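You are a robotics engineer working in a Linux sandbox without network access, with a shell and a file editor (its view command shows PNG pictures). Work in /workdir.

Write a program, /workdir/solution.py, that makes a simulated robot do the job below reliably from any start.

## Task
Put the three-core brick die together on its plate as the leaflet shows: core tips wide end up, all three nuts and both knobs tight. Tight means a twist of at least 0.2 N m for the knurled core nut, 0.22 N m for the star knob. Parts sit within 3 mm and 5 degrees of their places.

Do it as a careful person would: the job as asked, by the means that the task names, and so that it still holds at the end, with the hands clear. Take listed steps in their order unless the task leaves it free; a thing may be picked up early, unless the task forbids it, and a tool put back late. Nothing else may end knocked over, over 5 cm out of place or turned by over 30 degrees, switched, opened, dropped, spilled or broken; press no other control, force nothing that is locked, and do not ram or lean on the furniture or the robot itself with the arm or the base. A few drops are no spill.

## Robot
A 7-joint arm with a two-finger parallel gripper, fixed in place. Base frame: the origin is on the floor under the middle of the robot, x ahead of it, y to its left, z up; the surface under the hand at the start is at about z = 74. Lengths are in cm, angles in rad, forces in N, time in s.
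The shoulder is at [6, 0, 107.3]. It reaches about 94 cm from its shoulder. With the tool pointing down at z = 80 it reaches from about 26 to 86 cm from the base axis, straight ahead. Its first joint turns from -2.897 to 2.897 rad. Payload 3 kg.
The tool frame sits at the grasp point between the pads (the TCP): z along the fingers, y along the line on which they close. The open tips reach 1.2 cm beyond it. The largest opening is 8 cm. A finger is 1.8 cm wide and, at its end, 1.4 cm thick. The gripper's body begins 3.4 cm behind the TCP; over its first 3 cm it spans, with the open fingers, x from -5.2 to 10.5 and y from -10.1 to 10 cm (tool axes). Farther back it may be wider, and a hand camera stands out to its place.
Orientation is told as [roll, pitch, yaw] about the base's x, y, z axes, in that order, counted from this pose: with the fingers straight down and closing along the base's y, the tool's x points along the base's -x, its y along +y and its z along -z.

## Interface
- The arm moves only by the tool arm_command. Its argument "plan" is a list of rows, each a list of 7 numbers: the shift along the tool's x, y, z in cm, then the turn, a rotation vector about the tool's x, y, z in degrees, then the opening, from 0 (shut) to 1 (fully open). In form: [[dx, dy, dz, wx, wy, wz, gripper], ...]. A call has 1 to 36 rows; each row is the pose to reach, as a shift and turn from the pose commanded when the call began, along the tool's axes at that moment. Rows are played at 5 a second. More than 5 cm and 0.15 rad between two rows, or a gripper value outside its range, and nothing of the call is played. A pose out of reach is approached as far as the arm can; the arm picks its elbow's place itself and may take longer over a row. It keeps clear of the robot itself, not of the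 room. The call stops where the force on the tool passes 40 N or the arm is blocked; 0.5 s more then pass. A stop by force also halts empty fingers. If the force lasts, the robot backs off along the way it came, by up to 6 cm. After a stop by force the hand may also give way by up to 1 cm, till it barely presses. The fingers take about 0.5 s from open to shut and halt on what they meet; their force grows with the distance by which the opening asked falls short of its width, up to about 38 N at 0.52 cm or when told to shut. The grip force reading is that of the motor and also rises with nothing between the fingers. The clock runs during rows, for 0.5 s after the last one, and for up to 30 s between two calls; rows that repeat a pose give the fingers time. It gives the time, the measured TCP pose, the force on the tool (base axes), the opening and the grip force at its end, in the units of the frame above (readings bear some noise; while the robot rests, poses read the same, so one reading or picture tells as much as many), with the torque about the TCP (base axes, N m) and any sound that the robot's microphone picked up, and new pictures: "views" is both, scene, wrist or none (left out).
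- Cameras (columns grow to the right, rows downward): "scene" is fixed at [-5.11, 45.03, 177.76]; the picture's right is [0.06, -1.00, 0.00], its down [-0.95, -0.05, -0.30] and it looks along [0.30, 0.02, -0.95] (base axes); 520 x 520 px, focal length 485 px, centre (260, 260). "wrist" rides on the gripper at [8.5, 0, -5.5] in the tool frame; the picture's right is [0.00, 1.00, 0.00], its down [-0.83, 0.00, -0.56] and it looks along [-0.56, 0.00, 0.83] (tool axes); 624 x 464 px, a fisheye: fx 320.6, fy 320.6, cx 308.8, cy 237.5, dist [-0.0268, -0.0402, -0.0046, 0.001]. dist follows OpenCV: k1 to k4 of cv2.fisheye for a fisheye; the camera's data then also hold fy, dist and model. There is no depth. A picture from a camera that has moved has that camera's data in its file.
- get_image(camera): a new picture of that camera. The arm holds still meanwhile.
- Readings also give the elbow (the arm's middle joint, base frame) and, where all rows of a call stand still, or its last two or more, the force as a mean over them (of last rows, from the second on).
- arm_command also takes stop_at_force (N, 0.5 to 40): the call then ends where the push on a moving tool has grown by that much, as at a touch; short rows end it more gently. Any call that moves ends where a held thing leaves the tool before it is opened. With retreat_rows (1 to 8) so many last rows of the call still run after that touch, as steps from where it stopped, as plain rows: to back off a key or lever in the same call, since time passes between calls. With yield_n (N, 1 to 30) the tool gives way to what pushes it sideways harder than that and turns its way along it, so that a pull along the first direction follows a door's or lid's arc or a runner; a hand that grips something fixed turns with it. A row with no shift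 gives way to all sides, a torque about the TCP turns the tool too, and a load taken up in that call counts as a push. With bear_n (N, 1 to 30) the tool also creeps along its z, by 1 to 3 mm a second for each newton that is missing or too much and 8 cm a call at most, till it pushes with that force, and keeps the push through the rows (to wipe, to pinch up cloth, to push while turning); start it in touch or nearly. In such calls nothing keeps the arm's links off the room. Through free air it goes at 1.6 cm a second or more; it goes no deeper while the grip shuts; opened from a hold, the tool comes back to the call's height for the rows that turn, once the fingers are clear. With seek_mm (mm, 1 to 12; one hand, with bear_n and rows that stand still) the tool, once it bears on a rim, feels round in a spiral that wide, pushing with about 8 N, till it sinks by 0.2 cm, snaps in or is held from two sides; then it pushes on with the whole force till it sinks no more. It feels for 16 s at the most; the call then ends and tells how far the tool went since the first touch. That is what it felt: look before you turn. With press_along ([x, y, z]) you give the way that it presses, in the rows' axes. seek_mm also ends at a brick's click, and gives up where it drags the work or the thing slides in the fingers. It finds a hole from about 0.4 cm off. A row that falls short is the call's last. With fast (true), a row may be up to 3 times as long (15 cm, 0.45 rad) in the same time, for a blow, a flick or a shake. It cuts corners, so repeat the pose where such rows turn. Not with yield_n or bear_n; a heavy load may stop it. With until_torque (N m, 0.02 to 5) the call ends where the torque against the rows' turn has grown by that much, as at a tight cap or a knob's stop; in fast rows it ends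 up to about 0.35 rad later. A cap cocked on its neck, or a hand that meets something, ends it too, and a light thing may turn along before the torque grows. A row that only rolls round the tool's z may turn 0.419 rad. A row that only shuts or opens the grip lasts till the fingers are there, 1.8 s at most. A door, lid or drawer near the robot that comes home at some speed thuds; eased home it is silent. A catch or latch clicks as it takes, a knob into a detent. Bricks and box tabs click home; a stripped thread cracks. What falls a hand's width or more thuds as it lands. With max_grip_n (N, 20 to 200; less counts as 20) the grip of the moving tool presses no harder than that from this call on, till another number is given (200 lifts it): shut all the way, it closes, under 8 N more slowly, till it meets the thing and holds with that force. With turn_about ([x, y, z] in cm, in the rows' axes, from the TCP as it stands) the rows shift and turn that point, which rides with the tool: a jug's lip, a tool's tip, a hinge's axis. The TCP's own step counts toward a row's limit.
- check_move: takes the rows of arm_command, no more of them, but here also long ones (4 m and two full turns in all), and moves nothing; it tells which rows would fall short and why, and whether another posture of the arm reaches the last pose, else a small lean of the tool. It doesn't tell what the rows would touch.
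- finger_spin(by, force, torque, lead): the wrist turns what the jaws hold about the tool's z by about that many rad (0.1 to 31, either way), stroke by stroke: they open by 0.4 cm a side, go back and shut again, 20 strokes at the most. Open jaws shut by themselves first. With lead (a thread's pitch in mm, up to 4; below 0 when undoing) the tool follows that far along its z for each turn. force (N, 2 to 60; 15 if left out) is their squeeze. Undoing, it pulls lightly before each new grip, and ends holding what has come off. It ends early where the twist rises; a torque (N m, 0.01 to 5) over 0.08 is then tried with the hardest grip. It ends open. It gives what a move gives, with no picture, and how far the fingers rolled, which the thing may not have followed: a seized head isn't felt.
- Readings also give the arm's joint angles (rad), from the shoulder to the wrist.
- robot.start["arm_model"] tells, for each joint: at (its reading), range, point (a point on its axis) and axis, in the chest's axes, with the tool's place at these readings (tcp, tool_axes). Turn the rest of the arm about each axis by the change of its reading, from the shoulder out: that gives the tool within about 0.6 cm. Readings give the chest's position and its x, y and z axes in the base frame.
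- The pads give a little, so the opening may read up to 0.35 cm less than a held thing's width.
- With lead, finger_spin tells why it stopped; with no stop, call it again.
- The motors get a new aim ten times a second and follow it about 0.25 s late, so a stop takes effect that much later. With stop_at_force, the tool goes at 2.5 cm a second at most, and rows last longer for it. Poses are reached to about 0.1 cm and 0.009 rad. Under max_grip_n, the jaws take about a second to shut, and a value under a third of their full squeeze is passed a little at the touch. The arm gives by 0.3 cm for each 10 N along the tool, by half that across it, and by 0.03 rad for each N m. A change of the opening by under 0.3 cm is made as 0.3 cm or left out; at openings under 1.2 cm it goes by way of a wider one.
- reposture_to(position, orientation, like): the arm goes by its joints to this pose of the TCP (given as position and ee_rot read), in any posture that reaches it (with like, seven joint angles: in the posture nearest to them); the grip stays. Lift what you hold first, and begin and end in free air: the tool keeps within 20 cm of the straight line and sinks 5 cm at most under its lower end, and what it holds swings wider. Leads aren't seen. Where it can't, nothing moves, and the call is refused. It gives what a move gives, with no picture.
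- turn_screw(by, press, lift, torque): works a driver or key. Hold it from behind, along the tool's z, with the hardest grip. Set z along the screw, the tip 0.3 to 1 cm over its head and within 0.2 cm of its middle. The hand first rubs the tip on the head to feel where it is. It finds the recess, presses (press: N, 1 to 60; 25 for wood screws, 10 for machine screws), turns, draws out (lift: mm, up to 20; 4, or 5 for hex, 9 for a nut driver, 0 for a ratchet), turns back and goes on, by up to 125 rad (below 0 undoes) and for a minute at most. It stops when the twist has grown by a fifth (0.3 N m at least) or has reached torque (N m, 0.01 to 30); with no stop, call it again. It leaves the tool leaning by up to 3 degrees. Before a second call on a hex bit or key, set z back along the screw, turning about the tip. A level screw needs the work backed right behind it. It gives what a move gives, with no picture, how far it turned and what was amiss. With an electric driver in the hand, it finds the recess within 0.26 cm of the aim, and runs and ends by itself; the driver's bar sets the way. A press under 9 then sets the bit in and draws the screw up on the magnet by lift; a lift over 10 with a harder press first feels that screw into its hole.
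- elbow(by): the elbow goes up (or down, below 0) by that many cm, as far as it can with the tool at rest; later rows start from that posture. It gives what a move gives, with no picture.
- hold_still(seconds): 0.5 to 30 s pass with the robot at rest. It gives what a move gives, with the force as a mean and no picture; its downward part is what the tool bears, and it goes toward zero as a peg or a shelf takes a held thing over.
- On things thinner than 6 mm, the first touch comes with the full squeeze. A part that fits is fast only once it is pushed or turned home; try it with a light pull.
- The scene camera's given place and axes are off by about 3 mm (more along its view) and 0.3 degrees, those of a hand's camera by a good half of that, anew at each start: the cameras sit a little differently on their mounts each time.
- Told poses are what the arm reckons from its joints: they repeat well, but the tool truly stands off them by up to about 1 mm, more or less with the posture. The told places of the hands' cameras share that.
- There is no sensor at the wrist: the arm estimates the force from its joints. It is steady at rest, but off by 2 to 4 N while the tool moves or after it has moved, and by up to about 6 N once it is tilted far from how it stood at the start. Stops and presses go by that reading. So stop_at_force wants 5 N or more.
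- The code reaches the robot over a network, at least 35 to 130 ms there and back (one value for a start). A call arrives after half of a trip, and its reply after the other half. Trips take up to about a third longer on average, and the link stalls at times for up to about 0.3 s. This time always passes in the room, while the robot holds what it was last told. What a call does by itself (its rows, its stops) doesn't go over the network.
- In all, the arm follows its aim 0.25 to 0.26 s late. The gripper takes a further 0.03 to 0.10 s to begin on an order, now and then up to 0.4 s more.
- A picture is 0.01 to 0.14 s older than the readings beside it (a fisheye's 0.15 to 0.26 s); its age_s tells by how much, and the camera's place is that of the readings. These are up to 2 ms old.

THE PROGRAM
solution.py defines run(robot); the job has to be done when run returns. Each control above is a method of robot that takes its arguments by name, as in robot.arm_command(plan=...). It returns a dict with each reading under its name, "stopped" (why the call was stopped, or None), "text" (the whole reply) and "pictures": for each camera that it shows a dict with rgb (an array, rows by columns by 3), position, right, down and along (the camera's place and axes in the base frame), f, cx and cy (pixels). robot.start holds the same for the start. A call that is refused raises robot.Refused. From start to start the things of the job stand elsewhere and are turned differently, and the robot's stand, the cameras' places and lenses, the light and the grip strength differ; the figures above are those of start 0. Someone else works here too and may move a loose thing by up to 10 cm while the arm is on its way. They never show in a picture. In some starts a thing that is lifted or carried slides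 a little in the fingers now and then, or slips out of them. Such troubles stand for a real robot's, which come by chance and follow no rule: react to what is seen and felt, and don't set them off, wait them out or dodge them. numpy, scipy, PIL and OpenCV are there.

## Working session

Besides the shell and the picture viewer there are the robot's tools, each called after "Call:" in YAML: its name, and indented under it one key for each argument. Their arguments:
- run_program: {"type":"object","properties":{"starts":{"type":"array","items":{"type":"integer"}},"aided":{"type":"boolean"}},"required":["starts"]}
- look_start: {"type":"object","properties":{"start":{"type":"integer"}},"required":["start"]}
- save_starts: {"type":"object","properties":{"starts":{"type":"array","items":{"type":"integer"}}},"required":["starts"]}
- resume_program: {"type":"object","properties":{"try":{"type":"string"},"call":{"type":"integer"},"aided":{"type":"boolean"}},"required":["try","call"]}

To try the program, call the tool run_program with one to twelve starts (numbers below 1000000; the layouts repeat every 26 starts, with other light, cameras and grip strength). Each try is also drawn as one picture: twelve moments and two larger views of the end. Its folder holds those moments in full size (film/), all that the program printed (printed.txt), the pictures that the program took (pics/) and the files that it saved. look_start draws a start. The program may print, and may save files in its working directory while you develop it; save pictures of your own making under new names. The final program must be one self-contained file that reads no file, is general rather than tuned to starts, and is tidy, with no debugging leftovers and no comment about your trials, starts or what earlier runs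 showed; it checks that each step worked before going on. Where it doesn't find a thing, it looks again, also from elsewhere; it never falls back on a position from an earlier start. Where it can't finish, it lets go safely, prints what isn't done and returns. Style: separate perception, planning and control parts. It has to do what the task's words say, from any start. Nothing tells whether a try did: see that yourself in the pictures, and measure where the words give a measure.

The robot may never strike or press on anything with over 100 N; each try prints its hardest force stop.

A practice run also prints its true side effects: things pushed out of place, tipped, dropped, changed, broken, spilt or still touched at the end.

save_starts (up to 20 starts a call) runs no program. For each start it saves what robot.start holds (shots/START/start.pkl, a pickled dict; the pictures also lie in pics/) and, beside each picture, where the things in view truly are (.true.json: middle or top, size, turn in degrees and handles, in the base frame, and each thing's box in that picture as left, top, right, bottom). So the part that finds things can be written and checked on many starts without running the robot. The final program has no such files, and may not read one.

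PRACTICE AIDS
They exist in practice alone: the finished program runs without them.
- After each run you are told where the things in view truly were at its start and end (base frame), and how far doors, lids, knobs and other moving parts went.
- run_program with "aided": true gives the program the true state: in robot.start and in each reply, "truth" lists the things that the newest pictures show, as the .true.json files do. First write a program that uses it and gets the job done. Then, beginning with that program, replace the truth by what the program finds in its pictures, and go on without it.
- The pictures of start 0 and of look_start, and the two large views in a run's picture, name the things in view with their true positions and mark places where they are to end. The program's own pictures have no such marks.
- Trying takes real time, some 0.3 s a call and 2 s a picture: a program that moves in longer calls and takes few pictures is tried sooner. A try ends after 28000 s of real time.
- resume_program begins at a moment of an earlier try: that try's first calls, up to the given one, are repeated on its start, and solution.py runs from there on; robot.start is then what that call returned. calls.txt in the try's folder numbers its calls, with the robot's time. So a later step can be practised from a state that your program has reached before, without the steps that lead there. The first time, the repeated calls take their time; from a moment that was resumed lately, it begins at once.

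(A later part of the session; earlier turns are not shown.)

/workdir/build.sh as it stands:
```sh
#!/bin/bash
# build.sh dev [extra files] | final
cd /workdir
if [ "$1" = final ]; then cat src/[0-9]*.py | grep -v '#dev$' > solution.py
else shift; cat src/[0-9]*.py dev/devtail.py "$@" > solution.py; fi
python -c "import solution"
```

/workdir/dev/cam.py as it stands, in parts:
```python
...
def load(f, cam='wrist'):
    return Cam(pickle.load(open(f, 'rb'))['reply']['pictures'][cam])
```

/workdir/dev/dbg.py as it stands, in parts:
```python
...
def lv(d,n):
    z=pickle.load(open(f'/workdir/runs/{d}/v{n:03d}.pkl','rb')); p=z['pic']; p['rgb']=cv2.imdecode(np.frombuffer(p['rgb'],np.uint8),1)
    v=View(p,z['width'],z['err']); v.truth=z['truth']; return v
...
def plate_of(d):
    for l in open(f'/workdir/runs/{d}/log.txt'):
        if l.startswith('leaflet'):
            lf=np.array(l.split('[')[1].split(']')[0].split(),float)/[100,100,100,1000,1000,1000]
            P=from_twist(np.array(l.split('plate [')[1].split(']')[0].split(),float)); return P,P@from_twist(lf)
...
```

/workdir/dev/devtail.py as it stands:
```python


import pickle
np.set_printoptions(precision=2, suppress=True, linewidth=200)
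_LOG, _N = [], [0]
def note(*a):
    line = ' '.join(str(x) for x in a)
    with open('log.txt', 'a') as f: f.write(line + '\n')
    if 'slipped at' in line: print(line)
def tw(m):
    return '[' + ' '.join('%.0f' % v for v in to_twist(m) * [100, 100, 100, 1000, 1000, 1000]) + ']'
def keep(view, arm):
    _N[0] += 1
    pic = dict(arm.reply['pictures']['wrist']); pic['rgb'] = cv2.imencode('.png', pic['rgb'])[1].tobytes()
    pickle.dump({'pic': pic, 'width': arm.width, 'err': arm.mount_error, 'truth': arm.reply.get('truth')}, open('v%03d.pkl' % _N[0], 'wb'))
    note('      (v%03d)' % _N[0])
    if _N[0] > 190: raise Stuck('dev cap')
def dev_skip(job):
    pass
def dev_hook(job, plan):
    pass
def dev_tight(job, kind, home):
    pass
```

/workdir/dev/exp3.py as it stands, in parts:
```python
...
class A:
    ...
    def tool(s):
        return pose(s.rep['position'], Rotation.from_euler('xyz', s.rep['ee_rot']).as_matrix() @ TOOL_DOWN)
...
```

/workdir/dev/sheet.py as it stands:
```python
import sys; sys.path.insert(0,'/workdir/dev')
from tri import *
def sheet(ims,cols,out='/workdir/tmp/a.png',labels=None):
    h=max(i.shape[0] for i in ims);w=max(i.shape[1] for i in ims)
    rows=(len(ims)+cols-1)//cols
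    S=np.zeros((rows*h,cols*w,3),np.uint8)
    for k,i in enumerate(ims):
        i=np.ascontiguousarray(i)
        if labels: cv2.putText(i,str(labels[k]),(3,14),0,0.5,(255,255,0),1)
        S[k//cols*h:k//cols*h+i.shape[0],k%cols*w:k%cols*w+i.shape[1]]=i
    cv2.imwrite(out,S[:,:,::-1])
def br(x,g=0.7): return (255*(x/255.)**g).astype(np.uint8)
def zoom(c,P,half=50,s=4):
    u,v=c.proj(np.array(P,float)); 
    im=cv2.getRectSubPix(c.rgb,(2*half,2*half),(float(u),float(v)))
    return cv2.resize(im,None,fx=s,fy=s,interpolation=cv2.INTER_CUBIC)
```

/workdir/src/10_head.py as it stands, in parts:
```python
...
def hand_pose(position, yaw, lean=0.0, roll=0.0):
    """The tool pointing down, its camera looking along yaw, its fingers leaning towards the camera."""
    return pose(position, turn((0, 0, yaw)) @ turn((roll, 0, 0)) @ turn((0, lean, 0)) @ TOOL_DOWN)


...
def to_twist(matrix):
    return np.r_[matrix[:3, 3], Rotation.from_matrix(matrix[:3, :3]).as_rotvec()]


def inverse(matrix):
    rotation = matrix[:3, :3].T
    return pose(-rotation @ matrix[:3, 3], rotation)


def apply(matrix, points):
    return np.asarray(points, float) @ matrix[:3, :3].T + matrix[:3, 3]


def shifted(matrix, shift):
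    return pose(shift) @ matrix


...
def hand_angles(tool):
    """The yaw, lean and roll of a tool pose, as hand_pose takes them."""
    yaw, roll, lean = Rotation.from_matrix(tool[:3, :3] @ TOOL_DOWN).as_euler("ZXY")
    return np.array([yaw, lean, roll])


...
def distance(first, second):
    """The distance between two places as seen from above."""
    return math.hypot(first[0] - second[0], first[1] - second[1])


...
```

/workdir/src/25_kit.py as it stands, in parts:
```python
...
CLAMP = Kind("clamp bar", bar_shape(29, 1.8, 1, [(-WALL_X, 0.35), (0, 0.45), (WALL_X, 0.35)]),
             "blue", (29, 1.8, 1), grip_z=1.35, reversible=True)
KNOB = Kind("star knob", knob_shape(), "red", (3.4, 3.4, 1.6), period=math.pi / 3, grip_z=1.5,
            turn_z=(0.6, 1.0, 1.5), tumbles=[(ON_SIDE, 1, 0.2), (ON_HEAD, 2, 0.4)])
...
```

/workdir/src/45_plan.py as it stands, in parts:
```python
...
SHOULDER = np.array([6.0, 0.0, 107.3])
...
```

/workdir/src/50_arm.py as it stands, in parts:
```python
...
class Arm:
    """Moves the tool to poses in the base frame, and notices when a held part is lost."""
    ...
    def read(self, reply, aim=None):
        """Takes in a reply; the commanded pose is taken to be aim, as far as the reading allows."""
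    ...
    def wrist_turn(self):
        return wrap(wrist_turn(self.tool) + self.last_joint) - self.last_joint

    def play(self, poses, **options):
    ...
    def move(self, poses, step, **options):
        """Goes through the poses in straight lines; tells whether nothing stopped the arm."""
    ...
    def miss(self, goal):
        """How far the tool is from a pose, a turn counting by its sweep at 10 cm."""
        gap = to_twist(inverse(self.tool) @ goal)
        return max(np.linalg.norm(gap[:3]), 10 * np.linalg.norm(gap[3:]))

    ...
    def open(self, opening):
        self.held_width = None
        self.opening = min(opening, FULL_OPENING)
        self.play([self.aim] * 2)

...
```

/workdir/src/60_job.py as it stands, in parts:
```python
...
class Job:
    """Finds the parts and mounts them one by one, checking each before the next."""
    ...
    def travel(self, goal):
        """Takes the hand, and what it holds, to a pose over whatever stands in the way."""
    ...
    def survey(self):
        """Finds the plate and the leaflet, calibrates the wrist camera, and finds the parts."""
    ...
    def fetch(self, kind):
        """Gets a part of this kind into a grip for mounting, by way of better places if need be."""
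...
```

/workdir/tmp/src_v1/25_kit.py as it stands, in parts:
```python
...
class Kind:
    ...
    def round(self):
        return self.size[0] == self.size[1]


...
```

Call:
run_program:
  starts: [8,19,1,4]
  aided: true

```text
start 8: the program ran to its end; ended at 690 s after 291 calls; force stops 0; side effects: none; picture: runs/019_start8/film.png
truly, at the start (base frame, cm): core bridge middle [41.6, 13.8, 77.1], turned -87.0 degrees; core sleeve middle [45.1, -14.9, 74.9], turned 44.0 degrees; core tip middle [57.7, -17.5, 75.1], turned -76.0 degrees; core sleeve middle [66.5, -1.6, 74.9], turned -178.0 degrees; core tip middle [63.2, -17.2, 75.1], turned -85.0 degrees; core sleeve middle [47.7, -21.7, 74.9], turned 35.0 degrees; core tip middle [70.7, -29.2, 75.1], turned 16.0 degrees; short liner middle [71.4, 38.8, 75.5], turned 65.0 degrees; short liner middle [49.2, 31.8, 75.5], turned 62.0 degrees; short liner middle [57.9, 35.2, 75.5], turned -81.0 degrees; short liner middle [64.6, 31.8, 75.5], turned -86.0 degrees; long liner middle [41.3, 38.8, 75.5], turned 78.0 degrees; clamp bar middle [31.7, -1.4, 74.5], turned 88.0 degrees; long liner middle [34.0, 35.0, 75.5], turned 84.0 degrees; clamp bar middle [35.7, 7.6, 74.5], turned -90.0 degrees; knurled core nut middle [39.7, -16.5, 74.6], turned 13.0 degrees
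truly, at the end (base frame, cm): core bridge middle [53.7, 5.0, 78.0], turned -90.0 degrees; core tip middle [53.7, 5.0, 79.0], turned -90.0 degrees; core sleeve middle [53.7, 5.0, 77.0], turned 158.0 degrees; core tip middle [53.7, 12.1, 79.0], turned -75.0 degrees; core sleeve middle [53.7, 12.2, 77.0], turned 33.0 degrees; core tip middle [53.7, -2.2, 79.0], turned 16.0 degrees; short liner middle [46.9, -1.7, 77.7], turned 90.0 degrees; short liner middle [60.6, -1.7, 77.7], turned 90.0 degrees; short liner middle [60.6, 11.6, 77.7], turned -90.0 degrees; short liner middle [46.8, 11.7, 77.7], turned -90.0 degrees; long liner middle [53.8, 18.6, 77.7], turned 0.0 degrees; clamp bar middle [31.5, -7.4, 74.5], turned 88.0 degrees; long liner middle [53.8, -8.6, 77.7], turned 0.0 degrees; clamp bar middle [35.7, 7.6, 74.5], turned -90.0 degrees; knurled core nut middle [53.7, 12.2, 81.5], turned 27.0 degrees; knurled core nut middle [53.7, 5.0, 81.5], turned -75.0 degrees
Trying again at the core sleeve: the core sleeve is not between the fingers.
Trying again at the clamp bar: the arm did not get to its goal.
Trying again at the clamp bar: a move was refused (row 1 steps farther than a row can; nothing moved).
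Trying again at the clamp bar: a move was refused (the rows must be a list of 1 to 36 entries).
Trying again at the clamp bar: a move was refused (the rows must be a list of 1 to 36 entries).
Trying again at the clamp bar: a move was refused (the rows must be a list of 1 to 36 entries).
Trying again at the clamp bar: a move was refused (the rows must be a list of 1 to 36 entries).
Trying again at the clamp bar: a move was refused (the rows must be a list of 1 to 36 entries).
Trying again at the clamp bar: a move was refused (the rows must be a list of 1 to 36 entries).
Stopped: the clamp bar could not be mounted. Not mounted: clamp bar, clamp bar, star knob, star knob.

start 19: the program ran to its end; ended at 837 s after 331 calls; force stops 0; side effects: none; picture: runs/019_start19/film.png
truly, at the start (base frame, cm): core bridge middle [38.4, -19.5, 77.1], turned -136.0 degrees; core sleeve middle [18.0, -47.0, 74.9], turned -118.0 degrees; core tip middle [18.1, -39.9, 75.1], turned -32.0 degrees; core sleeve middle [41.5, -67.8, 74.9], turned -96.0 degrees; core tip middle [24.5, -53.1, 75.1], turned -150.0 degrees; core sleeve middle [25.2, -45.4, 74.9], turned -85.0 degrees; core tip middle [32.6, -61.2, 75.1], turned -10.0 degrees; short liner middle [61.2, -6.0, 75.5], turned -144.0 degrees; short liner middle [63.4, -11.1, 75.5], turned -143.0 degrees; short liner middle [75.7, -17.1, 75.5], turned 29.0 degrees; short liner middle [66.8, -28.2, 75.5], turned 48.0 degrees; long liner middle [49.4, 4.7, 75.5], turned -164.0 degrees; clamp bar middle [15.3, -26.8, 74.5], turned 43.0 degrees; long liner middle [59.0, 0.4, 75.5], turned 39.0 degrees; clamp bar middle [32.8, -18.2, 74.5], turned -135.0 degrees; knurled core nut middle [14.5,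 -35.3, 74.6], turned 175.0 degrees
truly, at the end (base frame, cm): core bridge middle [45.0, -30.9, 78.0], turned -135.0 degrees; core sleeve middle [50.2, -25.8, 77.0], turned -119.0 degrees; core tip middle [50.2, -25.8, 79.0], turned -28.0 degrees; core sleeve middle [40.0, -35.9, 77.0], turned 174.0 degrees; core tip middle [45.1, -30.9, 79.0], turned -151.0 degrees; core sleeve middle [45.0, -30.9, 77.0], turned -86.0 degrees; core tip middle [40.0, -35.9, 79.0], turned -10.0 degrees; short liner middle [45.2, -40.5, 77.7], turned -135.0 degrees; short liner middle [54.7, -31.1, 77.7], turned -135.0 degrees; short liner middle [35.5, -30.7, 77.7], turned 45.0 degrees; short liner middle [44.9, -21.3, 77.7], turned 45.0 degrees; long liner middle [54.7, -21.3, 77.7], turned 135.0 degrees; clamp bar middle [49.9, -35.7, 79.7], turned 45.0 degrees; long liner middle [35.5, -40.5, 77.7], turned -45.0 degrees; clamp bar middle [40.2, -26.0, 79.7], turned -135.0 degrees; knurled core nut middle [50.1, -25.8, 81.5], turned 176.0 degrees
The die is assembled, with its nuts and knobs tight.

start 1: the program ran to its end; ended at 787 s after 329 calls; force stops 0; side effects: none; picture: runs/019_start1/film.png
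truly, at the start (base frame, cm): core bridge middle [22.6, 41.0, 77.1], turned -48.0 degrees; core sleeve middle [30.8, 18.6, 74.9], turned 113.0 degrees; core tip middle [42.1, 24.6, 75.1], turned -76.0 degrees; core sleeve middle [56.3, 28.0, 74.9], turned -169.0 degrees; core tip middle [52.7, 36.9, 75.1], turned 98.0 degrees; core sleeve middle [66.1, 10.1, 74.9], turned -30.0 degrees; core tip middle [61.7, 36.1, 75.1], turned 114.0 degrees; short liner middle [8.9, 78.8, 75.5], turned 20.0 degrees; short liner middle [2.7, 47.1, 75.5], turned -59.0 degrees; short liner middle [37.6, 65.8, 75.5], turned -19.0 degrees; short liner middle [23.0, 72.6, 75.5], turned 103.0 degrees; long liner middle [5.5, 58.7, 75.5], turned -37.0 degrees; clamp bar middle [17.8, 30.0, 74.5], turned -52.0 degrees; long liner middle [12.0, 64.9, 75.5], turned -82.0 degrees; clamp bar middle [23.8, 32.7, 74.5], turned -46.0 degrees; knurled core nut middle [60.7, 16.8, 74.6], turned 116.0 degrees
truly, at the end (base frame, cm): core bridge middle [34.4, 48.5, 78.0], turned -45.0 degrees; core sleeve middle [29.3, 53.6, 77.0], turned 113.0 degrees; core tip middle [29.3, 53.6, 79.0], turned -77.0 degrees; core sleeve middle [34.4, 48.6, 77.0], turned -151.0 degrees; core tip middle [39.5, 43.5, 79.0], turned 158.0 degrees; core sleeve middle [39.5, 43.5, 77.0], turned -31.0 degrees; core tip middle [34.4, 48.5, 79.0], turned 133.0 degrees; short liner middle [34.3, 38.9, 77.7], turned -45.0 degrees; short liner middle [44.1, 48.7, 77.7], turned -45.0 degrees; short liner middle [24.9, 48.4, 77.7], turned -45.0 degrees; short liner middle [34.6, 58.1, 77.7], turned 135.0 degrees; long liner middle [44.0, 39.0, 77.7], turned -135.0 degrees; clamp bar middle [39.3, 53.4, 79.7], turned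 -45.0 degrees; long liner middle [24.8, 58.1, 77.7], turned -135.0 degrees; clamp bar middle [29.6, 43.7, 79.7], turned -45.0 degrees; knurled core nut middle [34.4, 48.5, 81.5], turned 130.0 degrees
Trying again at the core sleeve: the part slipped out of the fingers.
   slipped at 140.1 [53.67 30.42 79.61] plate frame [26.37  0.77  5.61]
Trying again at the core tip: the part slipped out of the fingers.
   slipped at 266.8 [61.74 35.98 79.37] plate frame [28.14 10.41  5.37]
The die is assembled, with its nuts and knobs tight.

start 4: the program ran to its end; ended at 766 s after 195 calls; force stops 0; side effects: none; picture: runs/019_start4/film.png
truly, at the start (base frame, cm): core bridge middle [29.1, 36.1, 77.1], turned -48.0 degrees; core sleeve middle [65.3, 34.3, 74.9], turned 8.0 degrees; core tip middle [51.9, 13.9, 75.1], turned -134.0 degrees; core sleeve middle [47.4, 52.3, 74.9], turned -90.0 degrees; core tip middle [57.9, 30.9, 75.1], turned 128.0 degrees; core sleeve middle [79.5, 26.4, 74.9], turned -150.0 degrees; core tip middle [65.7, 28.2, 75.1], turned -41.0 degrees; short liner middle [20.9, 68.8, 75.5], turned 143.0 degrees; short liner middle [17.3, 62.2, 75.5], turned -19.0 degrees; short liner middle [26.5, 70.2, 75.5], turned 137.0 degrees; short liner middle [29.6, 78.6, 75.5], turned -79.0 degrees; long liner middle [-2.0, 60.5, 75.5], turned 133.0 degrees; clamp bar middle [20.8, 29.7, 74.5], turned 131.0 degrees; long liner middle [9.3, 57.3, 75.5], turned -53.0 degrees; clamp bar middle [24.0, 33.8, 74.5], turned -46.0 degrees; knurled core nut middle [41.5, 13.5, 74.6], turned -112.0 degrees
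truly, at the end (base frame, cm): core bridge middle [38.0, 44.9, 78.0], turned -45.0 degrees; core tip middle [51.9, 13.9, 75.1], turned -134.0 degrees; core sleeve middle [44.8, 41.2, 74.9], turned -154.0 degrees; core tip middle [57.9, 30.9, 75.1], turned 128.0 degrees; core tip middle [65.7, 28.2, 75.1], turned -41.0 degrees; short liner middle [20.9, 68.8, 75.5], turned 143.0 degrees; short liner middle [17.3, 62.2, 75.5], turned -19.0 degrees; short liner middle [26.5, 70.2, 75.5], turned 137.0 degrees; short liner middle [29.6, 78.6, 75.5], turned -79.0 degrees; long liner middle [-2.0, 60.5, 75.5], turned 133.0 degrees; clamp bar middle [20.8, 29.7, 74.5], turned 131.0 degrees; long liner middle [9.3, 57.3, 75.5], turned -53.0 degrees; clamp bar middle [24.0, 33.8, 74.5], turned -46.0 degrees; knurled core nut middle [41.5, 13.5, 74.6], turned -112.0 degrees; knurled core nut middle [59.3, 23.5, 74.6], turned -137.0 degrees; knurled core nut middle [54.1, 48.4, 74.6], turned 0.0 degrees
Trying again at the core sleeve: the part slipped out of the fingers.
   slipped at 185.3 [43.79 41.65 84.09] plate frame [ 6.42  1.71 10.09]
Trying again at the core sleeve: the core sleeve was not where it had been seen.
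Trying again at the core sleeve: the core sleeve is not between the fingers.
Trying again at the core sleeve: the core sleeve is not between the fingers.
Trying again at the core sleeve: the core sleeve is not between the fingers.
Trying again at the core sleeve: the core sleeve is not between the fingers.
Trying again at the core sleeve: the core sleeve is not between the fingers.
Trying again at the core sleeve: the core sleeve is not between the fingers.
Stopped: the core sleeve could not be mounted. Not mounted: core sleeve, core tip, core tip, core tip, core nut, core nut, core nut, short liner, short liner, short liner, short liner, long liner, long liner, clamp bar, clamp bar, star knob, star knob.
```

```bash
cd /workdir; sed -n '/^clamp bar/,$p' runs/019_start8/log.txt | cut -c1-190 | head -24; tail -12 runs/019_start8/calls.txt; echo; sed -n '/slipped at/,$p' runs/019_start4/log.txt | grep -v "in hand\|plate 0\|width" | cut -c1-130 | head -70
```

```text
clamp bar [0.  6.9] t 641.2
   Push [31.75 -1.38 74.5 ] rest 0 r 26 turn 1.03 [0. 0.] open 0.0 regrips 0 cost 0.0
      (v079)
      seen (1.06, 0, array([0., 0., 0.]))
   Grip [31.57 -7.37 74.5 ] rest 0 r 27 turn 1.81 [0. 0.] open 2.8 regrips 0 cost 1.8
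SETBACK the arm did not get to its goal
      (v080)
   Grip [31.57 -7.37 74.5 ] rest 0 r 27 turn -1.33 [0. 0.] open 2.8 regrips 0 cost 3.0
SETBACK a move was refused (row 1 steps farther than a row can; nothing moved)
      (v081)
   Grip [31.57 -7.37 74.5 ] rest 0 r 27 turn -1.33 [0. 0.] open 2.8 regrips 0 cost 2.9
SETBACK a move was refused (the rows must be a list of 1 to 36 entries)
      (v082)
   Grip [31.57 -7.37 74.5 ] rest 0 r 27 turn -1.33 [0. 0.] open 2.8 regrips 0 cost 2.9
SETBACK a move was refused (the rows must be a list of 1 to 36 entries)
      (v083)
   Grip [31.57 -7.37 74.5 ] rest 0 r 27 turn -1.33 [0. 0.] open 2.8 regrips 0 cost 2.9
SETBACK a move was refused (the rows must be a list of 1 to 36 entries)
      (v084)
   Grip [31.57 -7.37 74.5 ] rest 0 r 27 turn -1.33 [0. 0.] open 2.8 regrips 0 cost 2.9
SETBACK a move was refused (the rows must be a list of 1 to 36 entries)
      (v085)
   Grip [31.57 -7.37 74.5 ] rest 0 r 27 turn -1.33 [0. 0.] open 2.8 regrips 0 cost 2.9
SETBACK a move was refused (the rows must be a list of 1 to 36 entries)
273 674.4 s arm_command
274 676.7 s arm_command
275 677.5 s arm_command
276 678.5 s arm_command
277 680.8 s arm_command
278 681.6 s arm_command
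279 682.5 s arm_command
280 684.8 s arm_command
281 685.6 s arm_command
282 686.6 s arm_command
283 688.9 s arm_command
284 689.7 s arm_command

   slipped at 185.3 [43.79 41.65 84.09] plate frame [ 6.42  1.71 10.09]
      (v025)
      (v026)
      sits 0.20 30 [3 -0 -2 0 0 -0]
      (v027)
      sits 0.20 30 [2 1 5 -0 0 0]
      (v028)
      sits 0.16 30 [-2 1 -2 -0 -0 -0]
   Grip [57.4  25.01 75.23] rest 0 r 57 turn -0.77 [0.3 0. ] open 4.0 regrips 1 cost 13.6
      (v029)
      seen None
      (v030)
  survey (np.float64(28.611620151339412), np.float64(-0.19701227501013818)) [0, 3, 3, 3, 4, 2, 2, 2]
      (v031)
  survey (30, 8) [0, 3, 3, 3, 4, 2, 2, 2]
   Grip [49.79 12.89 77.79] rest 1 r 46 turn 0.41 [0. 0.] open 4.0 regrips 1 cost 5.3
      (v032)
      seen None
   Grip [45.92 34.82 77.88] rest 1 r 53 turn 0.06 [-0.4  0. ] open 4.0 regrips 1 cost 8.0
      (v033)
      seen None
   Grip [51.86 45.74 75.3 ] rest 0 r 65 turn 0.00 [0.15 0.  ] open 4.0 regrips 1 cost 12.8
      (v034)
      seen None
      (v035)
  survey (np.float64(9.289857542737106), np.float64(10.761917092820902)) [0, 1, 3, 3, 4, 2, 2, 2]
      (v036)
  survey (np.float64(9.235083695994074), np.float64(10.762285173334227)) [0, 3, 3, 3, 4, 2, 2, 2]
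      (v037)
  survey (0, 8) [0, 3, 3, 3, 4, 2, 2, 2]
      (v038)
  survey (30, 8) [0, 2, 3, 3, 4, 2, 2, 2]
      (v039)
  survey (0, -9) [0, 3, 3, 3, 4, 2, 2, 2]
   Grip [42.39 14.32 77.9 ] rest 1 r 39 turn -0.76 [0.6 0. ] open 4.0 regrips 1 cost 5.2
      (v040)
      seen None
      (v041)
  survey (np.float64(25.192188440292284), np.float64(-18.343866547163337)) [0, 2, 3, 3, 4, 2, 2, 2]
   Grip [13.46 29.87 75.2 ] rest 1 r 31 turn -0.51 [-0.3  0. ] open 4.0 regrips 1 cost 6.8
      (v042)
      seen None
      (v043)
  survey (np.float64(-6.437561347582979), np.float64(-28.551858731200994)) [0, 1, 3, 3, 4, 2, 3, 2]
      (v044)
  survey (0, -9) [0, 8, 3, 3, 4, 1, 3, 2]
   Grip [44.13 40.48 77.99] rest 1 r 56 turn 3.12 [-0.2  0. ] open 4.0 regrips 1 cost 7.0
      (v045)
      seen None
   Grip [31.17 65.87 76.11] rest 1 r 71 turn 1.11 [0.3 0. ] open 4.0 regrips 1 cost 7.0
      (v046)
      seen None
SETBACK the core sleeve was not where it had been seen
      (v047)
   Grip [ 3.37 64.69 74.9 ] rest 1 r 65 turn 0.61 [0.3 0. ] open 4.0 regrips 2 cost 18.6
      (v048)
      seen None
   Grip [12.39 53.25 76.18] rest 1 r 54 turn -0.79 [-0.4  0. ] open 4.0 regrips 1 cost 6.8
      (v049)
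      seen None
      (v050)
  survey (np.float64(-23.936112890130765), np.float64(-12.952506817592898)) [0, 2, 3, 3, 4, 2, 3, 2]
   Grip [-7.6  66.32 74.9 ] rest 1 r 68 turn 0.51 [0. 0.] open 4.0 regrips 2 cost 20.0
      (v051)
      seen (0.55, 1, array([0.2, 0.2, 0. ]))
      (v052)
      at part 0.00 0.00 [0 0 0 0 0 0]
SETBACK the core sleeve is not between the fingers
      (v053)
      (v054)
```

View /workdir/runs/019_start8/film.png

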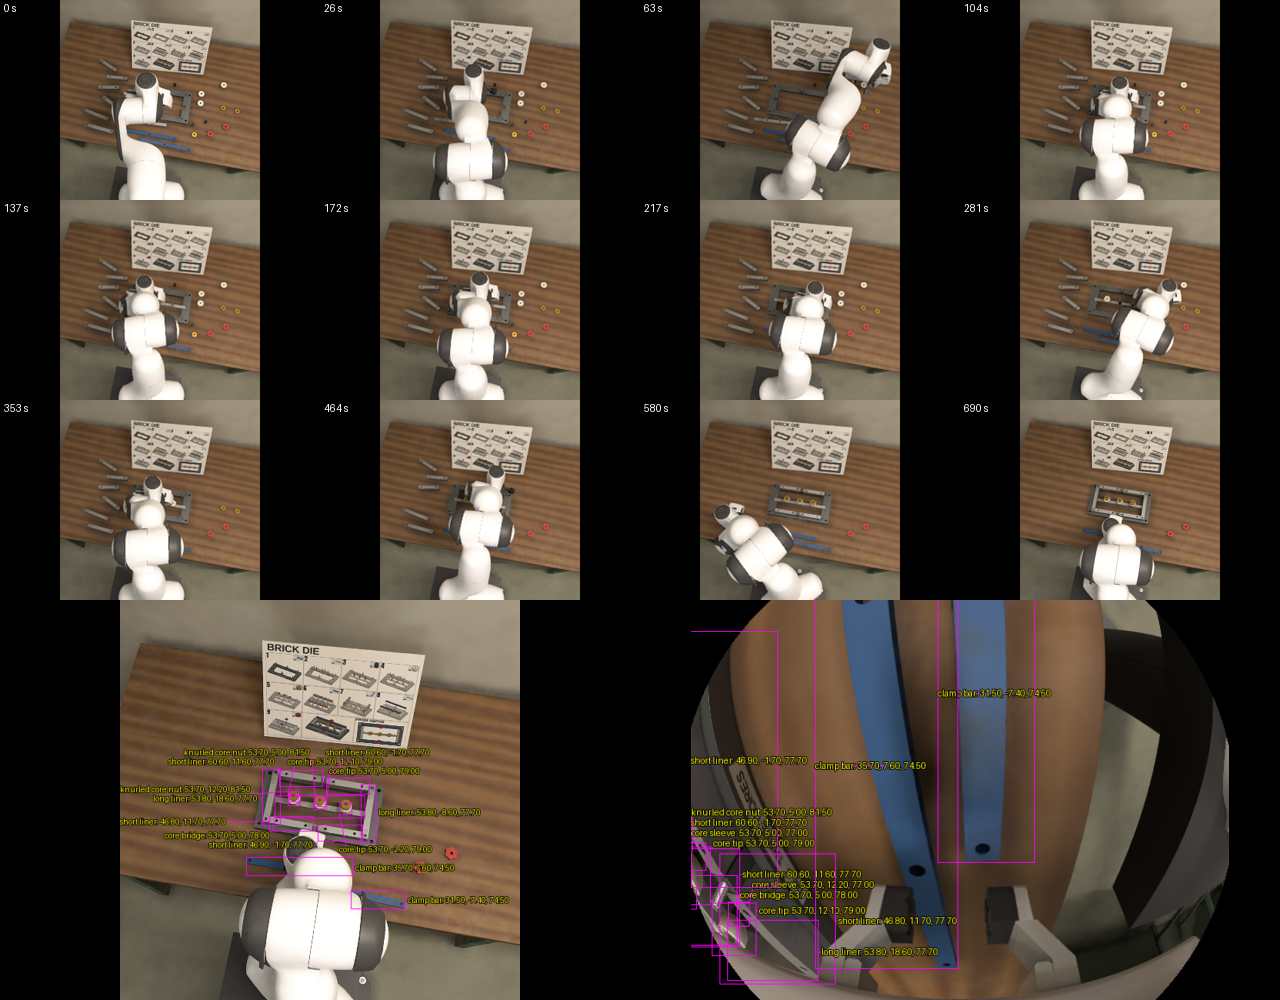

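```bash
cd /workdir; cat > tmp/a.py <<'E'
exec(open('/workdir/dev/dbg.py').read())
for n in range(78,84):
    v=lv('019_start8',n); print(n, v.tool[:3,3], hand_angles(v.tool), 'turn %.2f'%wrist_turn(v.tool), 'r %.1f'%distance(v.tool[:3,3],SHOULDER))
E
python tmp/a.py; sed -n 262,275p runs/019_start8/calls.txt; ls runs/019_start8/pics | tail -4; cat runs/019_start8/pics/$(ls runs/019_start8/pics | grep json | tail -1) | head -c 900; python - <<'E'
import pickle
s=pickle.load(open('/workdir/shots/0/start.pkl','rb'))
print(s['arm_model'])
E
```

```text
78 [53.739 18.624 85.759] [0.002 0.003 0.   ] turn -0.37 r 51.2
79 [32.445 14.563 82.477] [ 1.533 -0.003  0.001] turn 1.03 r 30.2
80 [33.458  5.553 79.666] [1.531 0.001 0.002] turn 1.33 r 28.0
81 [33.59   5.294 79.73 ] [1.475 0.001 0.002] turn 1.29 r 28.1
82 [33.59   5.294 79.73 ] [1.475 0.001 0.002] turn 1.29 r 28.1
83 [33.59   5.294 79.73 ] [1.475 0.001 0.002] turn 1.29 r 28.1
262 660.1 s arm_command
263 660.9 s arm_command
264 661.8 s arm_command
265 664.5 s arm_command
266 665.3 s arm_command
267 666.2 s arm_command
268 668.5 s arm_command
269 669.4 s arm_command
270 670.4 s arm_command
271 672.7 s arm_command
272 673.5 s arm_command
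273 674.4 s arm_command
274 676.7 s arm_command
275 677.5 s arm_command
324_wrist.json
324_wrist.png
328_wrist.json
328_wrist.png
{"position": [32.84, -3.17, 85.12], "right": [-0.9963, 0.0865, 0.002], "down": [0.0727, 0.8237, 0.5623], "along": [0.0469, 0.5603, -0.827], "f": 320.6, "cx": 308.8, "cy": 237.5, "fy": 320.6, "dist": [-0.0268, -0.0402, -0.0046, 0.001], "model": "fisheye", "age_s": 0.227}{'at': [0.54262, -0.32114, 0.02845, 2.4665, 0.01065, 0.99588, 0.56409], 'range': [[-2.86234, 2.86234], [-1.72788, 1.72788], [-2.86234, 2.86234], [0.10472, 3.03687], [-2.86234, 2.86234], [-0.57596, 3.12414], [-3.64774, 2.07694]], 'point': [[6.0, 0.0, 0.0], [6.0, 0.0, 0.0], [-2.54, -5.15, 29.98], [4.04, -0.91, 32.59], [35.02, 18.79, 18.64], [35.02, 18.79, 18.64], [42.46, 23.49, 7.95]], 'axis': [[0.0, 0.0, 1.0], [-0.5164, 0.8564, 0.0], [-0.2704, -0.163, 0.9489], [-0.5393, 0.8421, -0.009], [0.7095, 0.4486, -0.5434], [-0.5345, 0.8452, -0.0001], [0.0004, 0.0001, -1.0]], 'slides': [False, False, False, False, False, False, False], 'tcp': [42.47, 23.49, -2.05], 'tool_axes': [[-1.0, 0.0001, -0.0004], [0.0001, 1.0, 0.0001], [0.0004, 0.0001, -1.0]]}
```

```bash
cd /workdir; cat > dev/x12.py <<'E'

def run(robot):
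    job = Job(robot); arm = job.arm
    def go(p, yaw):
        goal = hand_pose(p, yaw)
        arm.move([goal], 3.0)
        arm.play([arm.aim] * 2)
        print(p, yaw, 'miss %.2f' % arm.miss(goal), np.round(arm.reply['joint angles'], 2), 'wt %.2f' % arm.wrist_turn)
    def check(p, yaw):
        t = to_twist(inverse(arm.aim) @ hand_pose(p, yaw))
        r = robot.check_move(plan=[[*t[:3].tolist(), *np.degrees(t[3:]).tolist(), 0.4]])
        print('   check', p, yaw, r['text'][:330].replace('\n', ' | '))
    arm.opening = 3
    go((45, 15, 90), 0.7); go((40, 15, 84), 1.53); go((32.4, 14.6, 82.4), 1.53)
    check((33.5, 5.5, 82.4), 1.53); check((31.6, -7.4, 82.4), 1.53)
    go((33.5, 5.5, 82.4), 1.53); go((34, 0, 82.4), 1.53); go((31.6, -7.4, 82.4), 1.53)
    go((45, 0, 86), 1.53); go((45, 0, 86), 0)
    for yaw in (0, 1.53, -1.53):
        go((45, 0, 86), yaw)
        for z in (76, 82.4, 90):
            for x in (34, 32, 30, 28, 26):
                t = to_twist(inverse(arm.aim) @ hand_pose((x, 0, z), yaw))
                r = robot.check_move(plan=[[*t[:3].tolist(), *np.degrees(t[3:]).tolist(), 0.4]])
                print(yaw, z, x, r['text'][:150].replace('\n', ' | '))
        go((45, 0, 86), 0)
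E
./build.sh dev dev/x12.py
```

```text
(no output)
```

Call:
run_program:
  starts: [8]

```text
start 8: the program ran to its end; ended at 44 s after 75 calls; force stops 0; side effects: none; picture: runs/020_start8/film.png
truly, at the start (base frame, cm): core bridge middle [41.6, 13.8, 77.1], turned -87.0 degrees; core sleeve middle [45.1, -14.9, 74.9], turned 44.0 degrees; core tip middle [57.7, -17.5, 75.1], turned -76.0 degrees; core sleeve middle [66.5, -1.6, 74.9], turned -178.0 degrees; core tip middle [63.2, -17.2, 75.1], turned -85.0 degrees; core sleeve middle [47.7, -21.7, 74.9], turned 35.0 degrees; core tip middle [70.7, -29.2, 75.1], turned 16.0 degrees; short liner middle [71.4, 38.8, 75.5], turned 65.0 degrees; short liner middle [49.2, 31.8, 75.5], turned 62.0 degrees; short liner middle [57.9, 35.2, 75.5], turned -81.0 degrees; short liner middle [64.6, 31.8, 75.5], turned -86.0 degrees; long liner middle [41.3, 38.8, 75.5], turned 78.0 degrees; clamp bar middle [31.7, -1.4, 74.5], turned 88.0 degrees; long liner middle [34.0, 35.0, 75.5], turned 84.0 degrees; clamp bar middle [35.7, 7.6, 74.5], turned -90.0 degrees; knurled core nut middle [39.7, -16.5, 74.6], turned 13.0 degrees
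truly, at the end (base frame, cm): core bridge middle [41.6, 13.8, 77.1], turned -87.0 degrees; core sleeve middle [45.1, -14.9, 74.9], turned 44.0 degrees; core tip middle [57.7, -17.5, 75.1], turned -76.0 degrees; core sleeve middle [66.5, -1.6, 74.9], turned -178.0 degrees; core tip middle [63.2, -17.2, 75.1], turned -85.0 degrees; core sleeve middle [47.7, -21.7, 74.9], turned 35.0 degrees; core tip middle [70.7, -29.2, 75.1], turned 16.0 degrees; short liner middle [71.4, 38.8, 75.5], turned 65.0 degrees; short liner middle [49.2, 31.8, 75.5], turned 62.0 degrees; short liner middle [57.9, 35.2, 75.5], turned -81.0 degrees; short liner middle [64.6, 31.8, 75.5], turned -86.0 degrees; long liner middle [41.3, 38.8, 75.5], turned 78.0 degrees; clamp bar middle [31.7, -1.4, 74.5], turned 88.0 degrees; long liner middle [34.0, 35.0, 75.5], turned 84.0 degrees; clamp bar middle [35.7, 7.6, 74.5], turned -90.0 degrees; knurled core nut middle [39.7, -16.5, 74.6], turned 13.0 degrees
the shoulder); short by 1.3 cm and 0.0 rad; another posture of the arm reaches the last po
1.53 82.4 28 would fall short: row 1 (row 1: joint 4 at its end (1 is at the shoulder); short by 3.4 cm and 0.0 rad; another posture of the arm reaches the last po
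1.53 82.4 26 would fall short: row 1 (row 1: joint 4 at its end (1 is at the shoulder); short by 5.8 cm and 0.0 rad; another posture of the arm reaches the last po
1.53 90 34 every row is in reach
1.53 90 32 every row is in reach
1.53 90 30 would fall short: row 1 (row 1: joint 2, 4 at its end (1 is at the shoulder); short by 1.6 cm and 0.0 rad; another posture of the arm reaches the last
1.53 90 28 would fall short: row 1 (row 1: joint 4 at its end (1 is at the shoulder); short by 4.0 cm and 0.0 rad; another posture of the arm reaches the last po
1.53 90 26 would fall short: row 1 (row 1: joint 4 at its end (1 is at the shoulder); short by 5.9 cm and 0.0 rad; another posture of the arm reaches the last po
(45, 0, 86) 0 miss 0.06 [-1.45 -0.92  1.63  2.64  1.27  0.98 -0.84] wt -0.00
(45, 0, 86) -1.53 miss 0.05 [-1.45 -1.07  1.62  2.64  1.35  1.12  0.65] wt -1.53
-1.53 76 34 every row is in reach
-1.53 76 32 every row is in reach
-1.53 76 30 every row is in reach
-1.53 76 28 every row is in reach
-1.53 76 26 every row is in reach
-1.53 82.4 34 every row is in reach
-1.53 82.4 32 every row is in reach
-1.53 82.4 30 would fall short: row 1 (row 1: joint 4 at its end (1 is at the shoulder); short by 1.3 cm and 0.0 rad; another posture of the arm reaches the last po
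-1.53 82.4 28 would fall short: row 1 (row 1: joint 4 at its end (1 is at the shoulder); short by 3.4 cm and 0.0 rad; another posture of the arm reaches the last po
-1.53 82.4 26 would fall short: row 1 (row 1: joint 4 at its end (1 is at the shoulder); short by 5.6 cm and 0.0 rad; another posture of the arm reaches the last po
-1.53 90 34 every row is in reach
-1.53 90 32 every row is in reach
-1.53 90 30 would fall short: row 1 (row 1: joint 2, 4 at its end (1 is at the shoulder); short by 1.6 cm and 0.0 rad; another posture of the arm reaches the last
-1.53 90 28 would fall short: row 1 (row 1: joint 4 at its end (1 is at the shoulder); short by 4.0 cm and 0.0 rad; another posture of the arm reaches the last po
-1.53 90 26 would fall short: row 1 (row 1: joint 4 at its end (1 is at the shoulder); short by 5.9 cm and 0.0 rad; another posture of the arm reaches the last po
(45, 0, 86) 0 miss 0.04 [-1.45 -0.92  1.63  2.65  1.27  0.98 -0.84] wt -0.00
```

```bash
cd /workdir; sed 's/(1 is at the shoulder)//; s/would fall short: row 1 (row 1://; s/another posture.*//' runs/020_start8/printed.txt | head -44 | cut -c1-150
```

```text
(45, 15, 90) 0.7 miss 0.05 [ 0.35 -0.07  0.02  2.67  0.    0.54 -0.33] wt 0.33
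(40, 15, 84) 1.53 miss 0.06 [ 0.39  0.02  0.03  2.81 -0.01  0.31 -1.11] wt 1.11
(32.4, 14.6, 82.4) 1.53 miss 0.04 [ 0.43 -0.06  0.08  3.02  0.02  0.18 -1.03] wt 1.02
   check (33.5, 5.5, 82.4) 1.53 every row is in reach
   check (31.6, -7.4, 82.4) 1.53 every row is in reach
(33.5, 5.5, 82.4) 1.53 miss 0.02 [-0.99 -0.64  1.6   2.96  1.36  0.65 -2.21] wt 1.33
(34, 0, 82.4) 1.53 miss 0.02 [-1.18 -0.61  1.6   2.96  1.35  0.63 -2.4 ] wt 1.53
(31.6, -7.4, 82.4) 1.53 miss 0.08 [-1.39 -0.58  1.55  3.    1.34  0.59 -2.67] wt 1.81
(45, 0, 86) 1.53 miss 0.05 [-1.47 -0.69  1.65  2.66  1.11  0.78 -2.29] wt 1.53
(45, 0, 86) 0 miss 0.06 [-1.46 -0.92  1.64  2.64  1.27  0.98 -0.84] wt 0.00
(45, 0, 86) 0 miss 0.06 [-1.46 -0.92  1.64  2.64  1.27  0.98 -0.84] wt 0.00
0 76 34 every row is in reach
0 76 32 every row is in reach
0 76 30 every row is in reach
0 76 28 every row is in reach
0 76 26  the arm would meet the robot's body; short by 0.9 cm and 0.0 rad; no clear posture reaches the last pose from here; it
0 82.4 34 every row is in reach
0 82.4 32 every row is in reach
0 82.4 30  joint 4 at its end ; short by 1.3 cm and 0.0 rad; 
0 82.4 28  joint 4 at its end ; short by 3.4 cm and 0.0 rad; 
0 82.4 26  joint 4 at its end ; short by 5.6 cm and 0.0 rad; 
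0 90 34 every row is in reach
0 90 32 every row is in reach
0 90 30  joint 2, 4 at its end ; short by 1.6 cm and 0.0 rad; 
0 90 28  joint 4 at its end ; short by 4.0 cm and 0.0 rad; 
0 90 26  joint 4 at its end ; short by 5.9 cm and 0.0 rad; 
(45, 0, 86) 0 miss 0.06 [-1.46 -0.92  1.64  2.64  1.27  0.98 -0.84] wt 0.00
(45, 0, 86) 1.53 miss 0.04 [-1.47 -0.69  1.65  2.66  1.11  0.79 -2.3 ] wt 1.53
1.53 76 34 every row is in reach
1.53 76 32 every row is in reach
1.53 76 30 every row is in reach
1.53 76 28 every row is in reach
1.53 76 26 every row is in reach
1.53 82.4 34 every row is in reach
1.53 82.4 32 every row is in reach
1.53 82.4 30  joint 4 at its end ; short by 1.3 cm and 0.0 rad; 
1.53 82.4 28  joint 4 at its end ; short by 3.4 cm and 0.0 rad; 
1.53 82.4 26  joint 4 at its end ; short by 5.8 cm and 0.0 rad; 
1.53 90 34 every row is in reach
1.53 90 32 every row is in reach
1.53 90 30  joint 2, 4 at its end ; short by 1.6 cm and 0.0 rad; 
1.53 90 28  joint 4 at its end ; short by 4.0 cm and 0.0 rad; 
1.53 90 26  joint 4 at its end ; short by 5.9 cm and 0.0 rad; 
(45, 0, 86) 0 miss 0.06 [-1.45 -0.92  1.63  2.64  1.27  0.98 -0.84] wt -0.00
```

```bash
cd /workdir; cat > dev/x12.py <<'E'

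_read = Arm.read
VERB = [False]
def read(self, reply, aim=None):
    if VERB[0]: print(reply['time'], reply['position'], np.round(reply['joint angles'], 2), reply['elbow'], [ (k, v) for k, v in reply.items() if 'short' in k or 'short' in str(v)[:0]], re.findall(r'[^.]*short[^\n]*', reply['text'])[:1])
    return _read(self, reply, aim)
import re
Arm.read = read
def run(robot):
    job = Job(robot); arm = job.arm
    job.survey()
    bench = job.bench
    bench.open_seats = [s for s in bench.open_seats if s.kind in (CLAMP, KNOB)]
    job.travel(hand_pose((53.7, 18.6, 85.8), 0))
    VERB[0] = True
    try:
        job.fetch(CLAMP)
        print('got it'); arm.open(3); job.held = None
    except Setback as s:
        print(s)
    def check(p, yaw):
        t = to_twist(inverse(arm.aim) @ hand_pose(p, yaw))
        r = robot.check_move(plan=[[*t[:3].tolist(), *np.degrees(t[3:]).tolist(), 0.4]])
        print('   check', p, yaw, r['text'][:260].replace('\n', ' | '))
    p = arm.tool[:3, 3].round(1)
    check(p + (0, 0, 3), arm.yaw); check(p + (0, -3, 0), arm.yaw); check(p + (3, 0, 0), arm.yaw); check(p, arm.yaw - 0.5)
    arm.move([shifted(arm.aim, (6, 0, 6))], 2)
    arm.read(robot.elbow(by=40))
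    arm.move([shifted(arm.aim, (6, 0, 0))], 2)
    arm.read(robot.elbow(by=40))
E
./build.sh dev dev/x12.py
```

```text
(no output)
```

Call:
run_program:
  starts: [8]
  aided: true

```text
start 8: the program ran to its end; ended at 148 s after 60 calls; force stops 0; side effects: none; picture: runs/021_start8/film.png
truly, at the start (base frame, cm): core bridge middle [41.6, 13.8, 77.1], turned -87.0 degrees; core sleeve middle [45.1, -14.9, 74.9], turned 44.0 degrees; core tip middle [57.7, -17.5, 75.1], turned -76.0 degrees; core sleeve middle [66.5, -1.6, 74.9], turned -178.0 degrees; core tip middle [63.2, -17.2, 75.1], turned -85.0 degrees; core sleeve middle [47.7, -21.7, 74.9], turned 35.0 degrees; core tip middle [70.7, -29.2, 75.1], turned 16.0 degrees; short liner middle [71.4, 38.8, 75.5], turned 65.0 degrees; short liner middle [49.2, 31.8, 75.5], turned 62.0 degrees; short liner middle [57.9, 35.2, 75.5], turned -81.0 degrees; short liner middle [64.6, 31.8, 75.5], turned -86.0 degrees; long liner middle [41.3, 38.8, 75.5], turned 78.0 degrees; clamp bar middle [31.7, -1.4, 74.5], turned 88.0 degrees; long liner middle [34.0, 35.0, 75.5], turned 84.0 degrees; clamp bar middle [35.7, 7.6, 74.5], turned -90.0 degrees; knurled core nut middle [39.7, -16.5, 74.6], turned 13.0 degrees
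truly, at the end (base frame, cm): core bridge middle [41.6, 13.8, 77.1], turned -87.0 degrees; core sleeve middle [45.1, -14.9, 74.9], turned 44.0 degrees; core tip middle [57.7, -17.5, 75.1], turned -76.0 degrees; core sleeve middle [66.5, -1.6, 74.9], turned -178.0 degrees; core tip middle [63.2, -17.2, 75.1], turned -85.0 degrees; core sleeve middle [47.7, -21.7, 74.9], turned 35.0 degrees; core tip middle [70.7, -29.2, 75.1], turned 16.0 degrees; short liner middle [71.4, 38.8, 75.5], turned 65.0 degrees; short liner middle [49.2, 31.8, 75.5], turned 62.0 degrees; short liner middle [57.9, 35.2, 75.5], turned -81.0 degrees; short liner middle [64.6, 31.8, 75.5], turned -86.0 degrees; long liner middle [41.3, 38.8, 75.5], turned 78.0 degrees; clamp bar middle [33.1, -22.1, 74.5], turned -101.0 degrees; long liner middle [34.0, 35.0, 75.5], turned 84.0 degrees; clamp bar middle [35.7, 10.6, 74.5], turned -90.0 degrees; knurled core nut middle [39.7, -16.5, 74.6], turned 13.0 degrees
7.7 [31.53, -5.8, 80.32] [-1.6  -0.3   1.77  3.    1.31  0.31 -2.64] [14.4, 10.8, 136.99] [] []
110.2 [31.53, -5.76, 75.37] [-1.96 -0.57  2.22  2.86  1.75  0.45 -2.96] [20.2, 17.11, 131.3] [] []
111.2 [31.52, -5.79, 75.28] [-1.96 -0.57  2.22  2.86  1.76  0.46 -2.97] [20.19, 17.21, 131.21] [] []
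113.0 [31.53, -5.79, 75.28] [-1.96 -0.57  2.22  2.86  1.76  0.46 -2.97] [20.19, 17.21, 131.21] [] []
120.3 [33.19, -16.06, 77.89] [-2.12 -0.69  1.99  2.79  1.53  0.62 -0.26] [24.3, 15.3, 129.61] [] []
123.1 [33.58, -17.77, 78.32] [-2.15 -0.72  1.96  2.76  1.51  0.65  0.2 ] [25.2, 15.21, 128.87] [] []
124.0 [33.58, -17.77, 78.32] [-2.15 -0.72  1.96  2.76  1.51  0.65  0.2 ] [25.2, 15.21, 128.87] [] []
126.2 [33.61, -17.78, 76.76] [-2.21 -0.76  2.04  2.74  1.58  0.65  0.16] [26.48, 15.21, 127.61] [] []
127.9 [33.61, -17.75, 75.26] [-2.26 -0.8   2.1   2.71  1.64  0.66  0.13] [27.79, 15.29, 126.31] [] []
129.5 [33.6, -17.73, 75.26] [-2.26 -0.8   2.1   2.71  1.64  0.66  0.13] [27.7, 15.3, 126.3] [] []
131.0 [33.54, -17.77, 82.22] [-1.96 -0.68  1.73  2.82  1.33  0.68  0.32] [21.48, 16.09, 131.1] [] []
133.3 [32.67, -22.15, 82.31] [-2.15 -0.68  1.76  2.77  1.29  0.7   0.21] [24.41, 13.21, 130.91] [] []
134.2 [32.67, -22.14, 82.31] [-2.15 -0.68  1.75  2.77  1.29  0.7   0.21] [24.41, 13.21, 130.91] [] []
135.9 [32.7, -22.13, 80.33] [-2.25 -0.7   1.87  2.74  1.37  0.67  0.16] [26.01, 12.31, 130.0] [] []
138.5 [32.71, -22.11, 75.31] [-2.43 -0.8   2.11  2.66  1.58  0.66  0.03] [30.09, 11.41, 126.2] [] []
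139.5 [32.69, -22.13, 75.32] [-2.43 -0.8   2.11  2.66  1.58  0.66  0.03] [30.1, 11.32, 126.22] [] []
140.9 [32.69, -22.11, 75.3] [-2.44 -0.8   2.1   2.66  1.57  0.67  0.03] [30.1, 11.19, 126.3] [] []
got it
142.1 [32.69, -22.12, 75.32] [-2.43 -0.8   2.1   2.66  1.58  0.67  0.03] [30.08, 11.3, 126.31] [] []
   check [ 32.7 -22.1  78.3] -1.7699999999999996 every row is in reach
   check [ 32.7 -25.1  75.3] -1.7699999999999996 every row is in reach
   check [ 35.7 -22.1  75.3] -1.7699999999999996 every row is in reach
   check [ 32.7 -22.1  75.3] -2.2699999999999996 every row is in reach
143.8 [38.74, -22.15, 81.37] [-2.26 -0.73  1.89  2.62  1.26  0.72  0.32] [26.63, 12.71, 129.21] [] []
145.2 [38.69, -22.13, 81.3] [-2.65 -0.32  2.22  2.68  0.77  0.36  0.63] [21.9, 0.99, 135.81] [] []
146.6 [44.68, -22.15, 81.32] [-2.55 -0.51  2.17  2.5   0.92  0.53  0.61] [25.91, 5.22, 132.62] [] []
147.7 [44.68, -22.15, 81.32] [-2.72 -0.4   2.32  2.52  0.73  0.44  0.73] [24.5, 1.6, 134.21] [] []
```

```bash
cd /workdir; cut -c1-330 runs/021_start8/printed.txt | head -12
```

```text
87.2 [35.74, -8.32, 82.5] [-0.19 -0.05 -0.09  3.   -0.04  0.19 -1.82] [12.31, -2.0, 139.31] [] []
88.2 [35.74, -8.32, 82.49] [-0.19 -0.05 -0.09  3.   -0.04  0.19 -1.82] [12.31, -2.0, 139.31] [] []
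90.1 [35.75, -8.34, 80.47] [-0.18  0.05 -0.09  2.99  0.02  0.1  -1.86] [15.5, -2.37, 138.52] [] []
92.9 [35.72, -8.3, 75.45] [-0.26  0.3   0.01  2.93  0.07 -0.09 -1.9 ] [22.6, -4.39, 135.1] [] []
94.9 [35.72, -4.73, 75.53] [-0.16  0.29  0.03  2.95  0.12 -0.1  -1.82] [22.69, -2.4, 135.19] [] []
95.7 [35.68, -5.16, 75.53] [-0.17  0.29  0.03  2.95  0.11 -0.1  -1.82] [22.69, -2.61, 135.21] [] []
97.0 [35.69, -5.13, 82.44] [-0.03 -0.07 -0.16  3.02 -0.07  0.18 -1.7 ] [12.0, -1.51, 139.4] [] []
98.8 [35.73, -5.23, 82.49] [-0.04 -0.07 -0.16  3.02 -0.07  0.18 -1.7 ] [12.0, -1.51, 139.4] [] []
99.8 [35.73, -5.23, 82.49] [-0.04 -0.07 -0.16  3.02 -0.07  0.18 -1.7 ] [12.0, -1.51, 139.4] [] []
104.4 [31.5, -5.82, 82.32] [-1.28 -0.42  1.46  3.03  1.23  0.44 -2.56] [10.49, 13.8, 136.59] [] []
105.3 [31.51, -5.82, 82.32] [-1.28 -0.42  1.46  3.03  1.22  0.44 -2.56] [10.41, 13.79, 136.59] [] []
107.7 [31.53, -5.8, 80.32] [-1.6  -0.3   1.77  3.    1.31  0.31 -2.64] [14.4, 10.8, 136.99] [] []
```

```bash
cd /workdir; python - <<'E'
import glob,json,numpy as np
rows=[]
for s in range(26):
    seen={}
    for f in glob.glob(f'shots/{s}/pics/*.true.json'):
        j=json.load(open(f))
        for t in (j if isinstance(j,list) else j.get('things',j)):
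            c=t.get('centre') or t.get('middle')
            seen[(t['name'],round(c[0]),round(c[1]))]=np.hypot(c[0]-6,c[1])
    near=sorted((round(r,1),k[0][-6:]) for k,r in seen.items() if r<32.5)
    print(s,[(float(a),b) for a,b in near])
E
grep -n "NEAREST_REACH\|within_reach" src/*.py
```

```text
0 []
1 [(31.0, 'sleeve'), (32.2, 'mp bar')]
2 []
3 []
4 []
5 []
6 []
7 []
8 [(25.7, 'mp bar'), (30.7, 'mp bar')]
9 [(29.4, 'mp bar')]
10 []
11 [(26.7, 'mp bar')]
12 [(28.0, 'mp bar')]
13 []
14 [(31.9, 'sleeve')]
15 []
16 []
17 []
18 [(31.8, 'mp bar')]
19 [(28.4, 'mp bar'), (32.4, 'mp bar')]
20 []
21 []
22 []
23 []
24 [(28.3, 'mp bar')]
25 []
src/45_plan.py:7:NEAREST_REACH = 24.0
src/45_plan.py:33:    return min(ARM_SPAN - np.linalg.norm(wrist), radius - NEAREST_REACH + 3)
src/45_plan.py:36:def within_reach(place, farthest):
src/45_plan.py:38:    radius = np.clip(distance(place, SHOULDER), NEAREST_REACH + 4, farthest)
src/45_plan.py:241:        if not NEAREST_REACH + 8 < distance(place, SHOULDER) < 77:
src/45_plan.py:293:        place = within_reach(place, math.inf) if 0 < share < 1 else place
src/60_job.py:43:            self.travel(hand_pose(within_reach(place, 72), yaw, lean))
```

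```bash
cd /workdir; cat > tmp/a.py <<'E'
exec(open('/workdir/dev/dbg.py').read())
d='019_start4'
P,L=plate_of(d); print(apply(inverse(P),(44.8,41.2,74.9)))
ims=[br(lv(d,n).rgb,0.7) for n in (25,26,27,28,37,39)]
sheet(ims,3)
E
python tmp/a.py
```

```text
[7.45  2.112 0.9  ]
```

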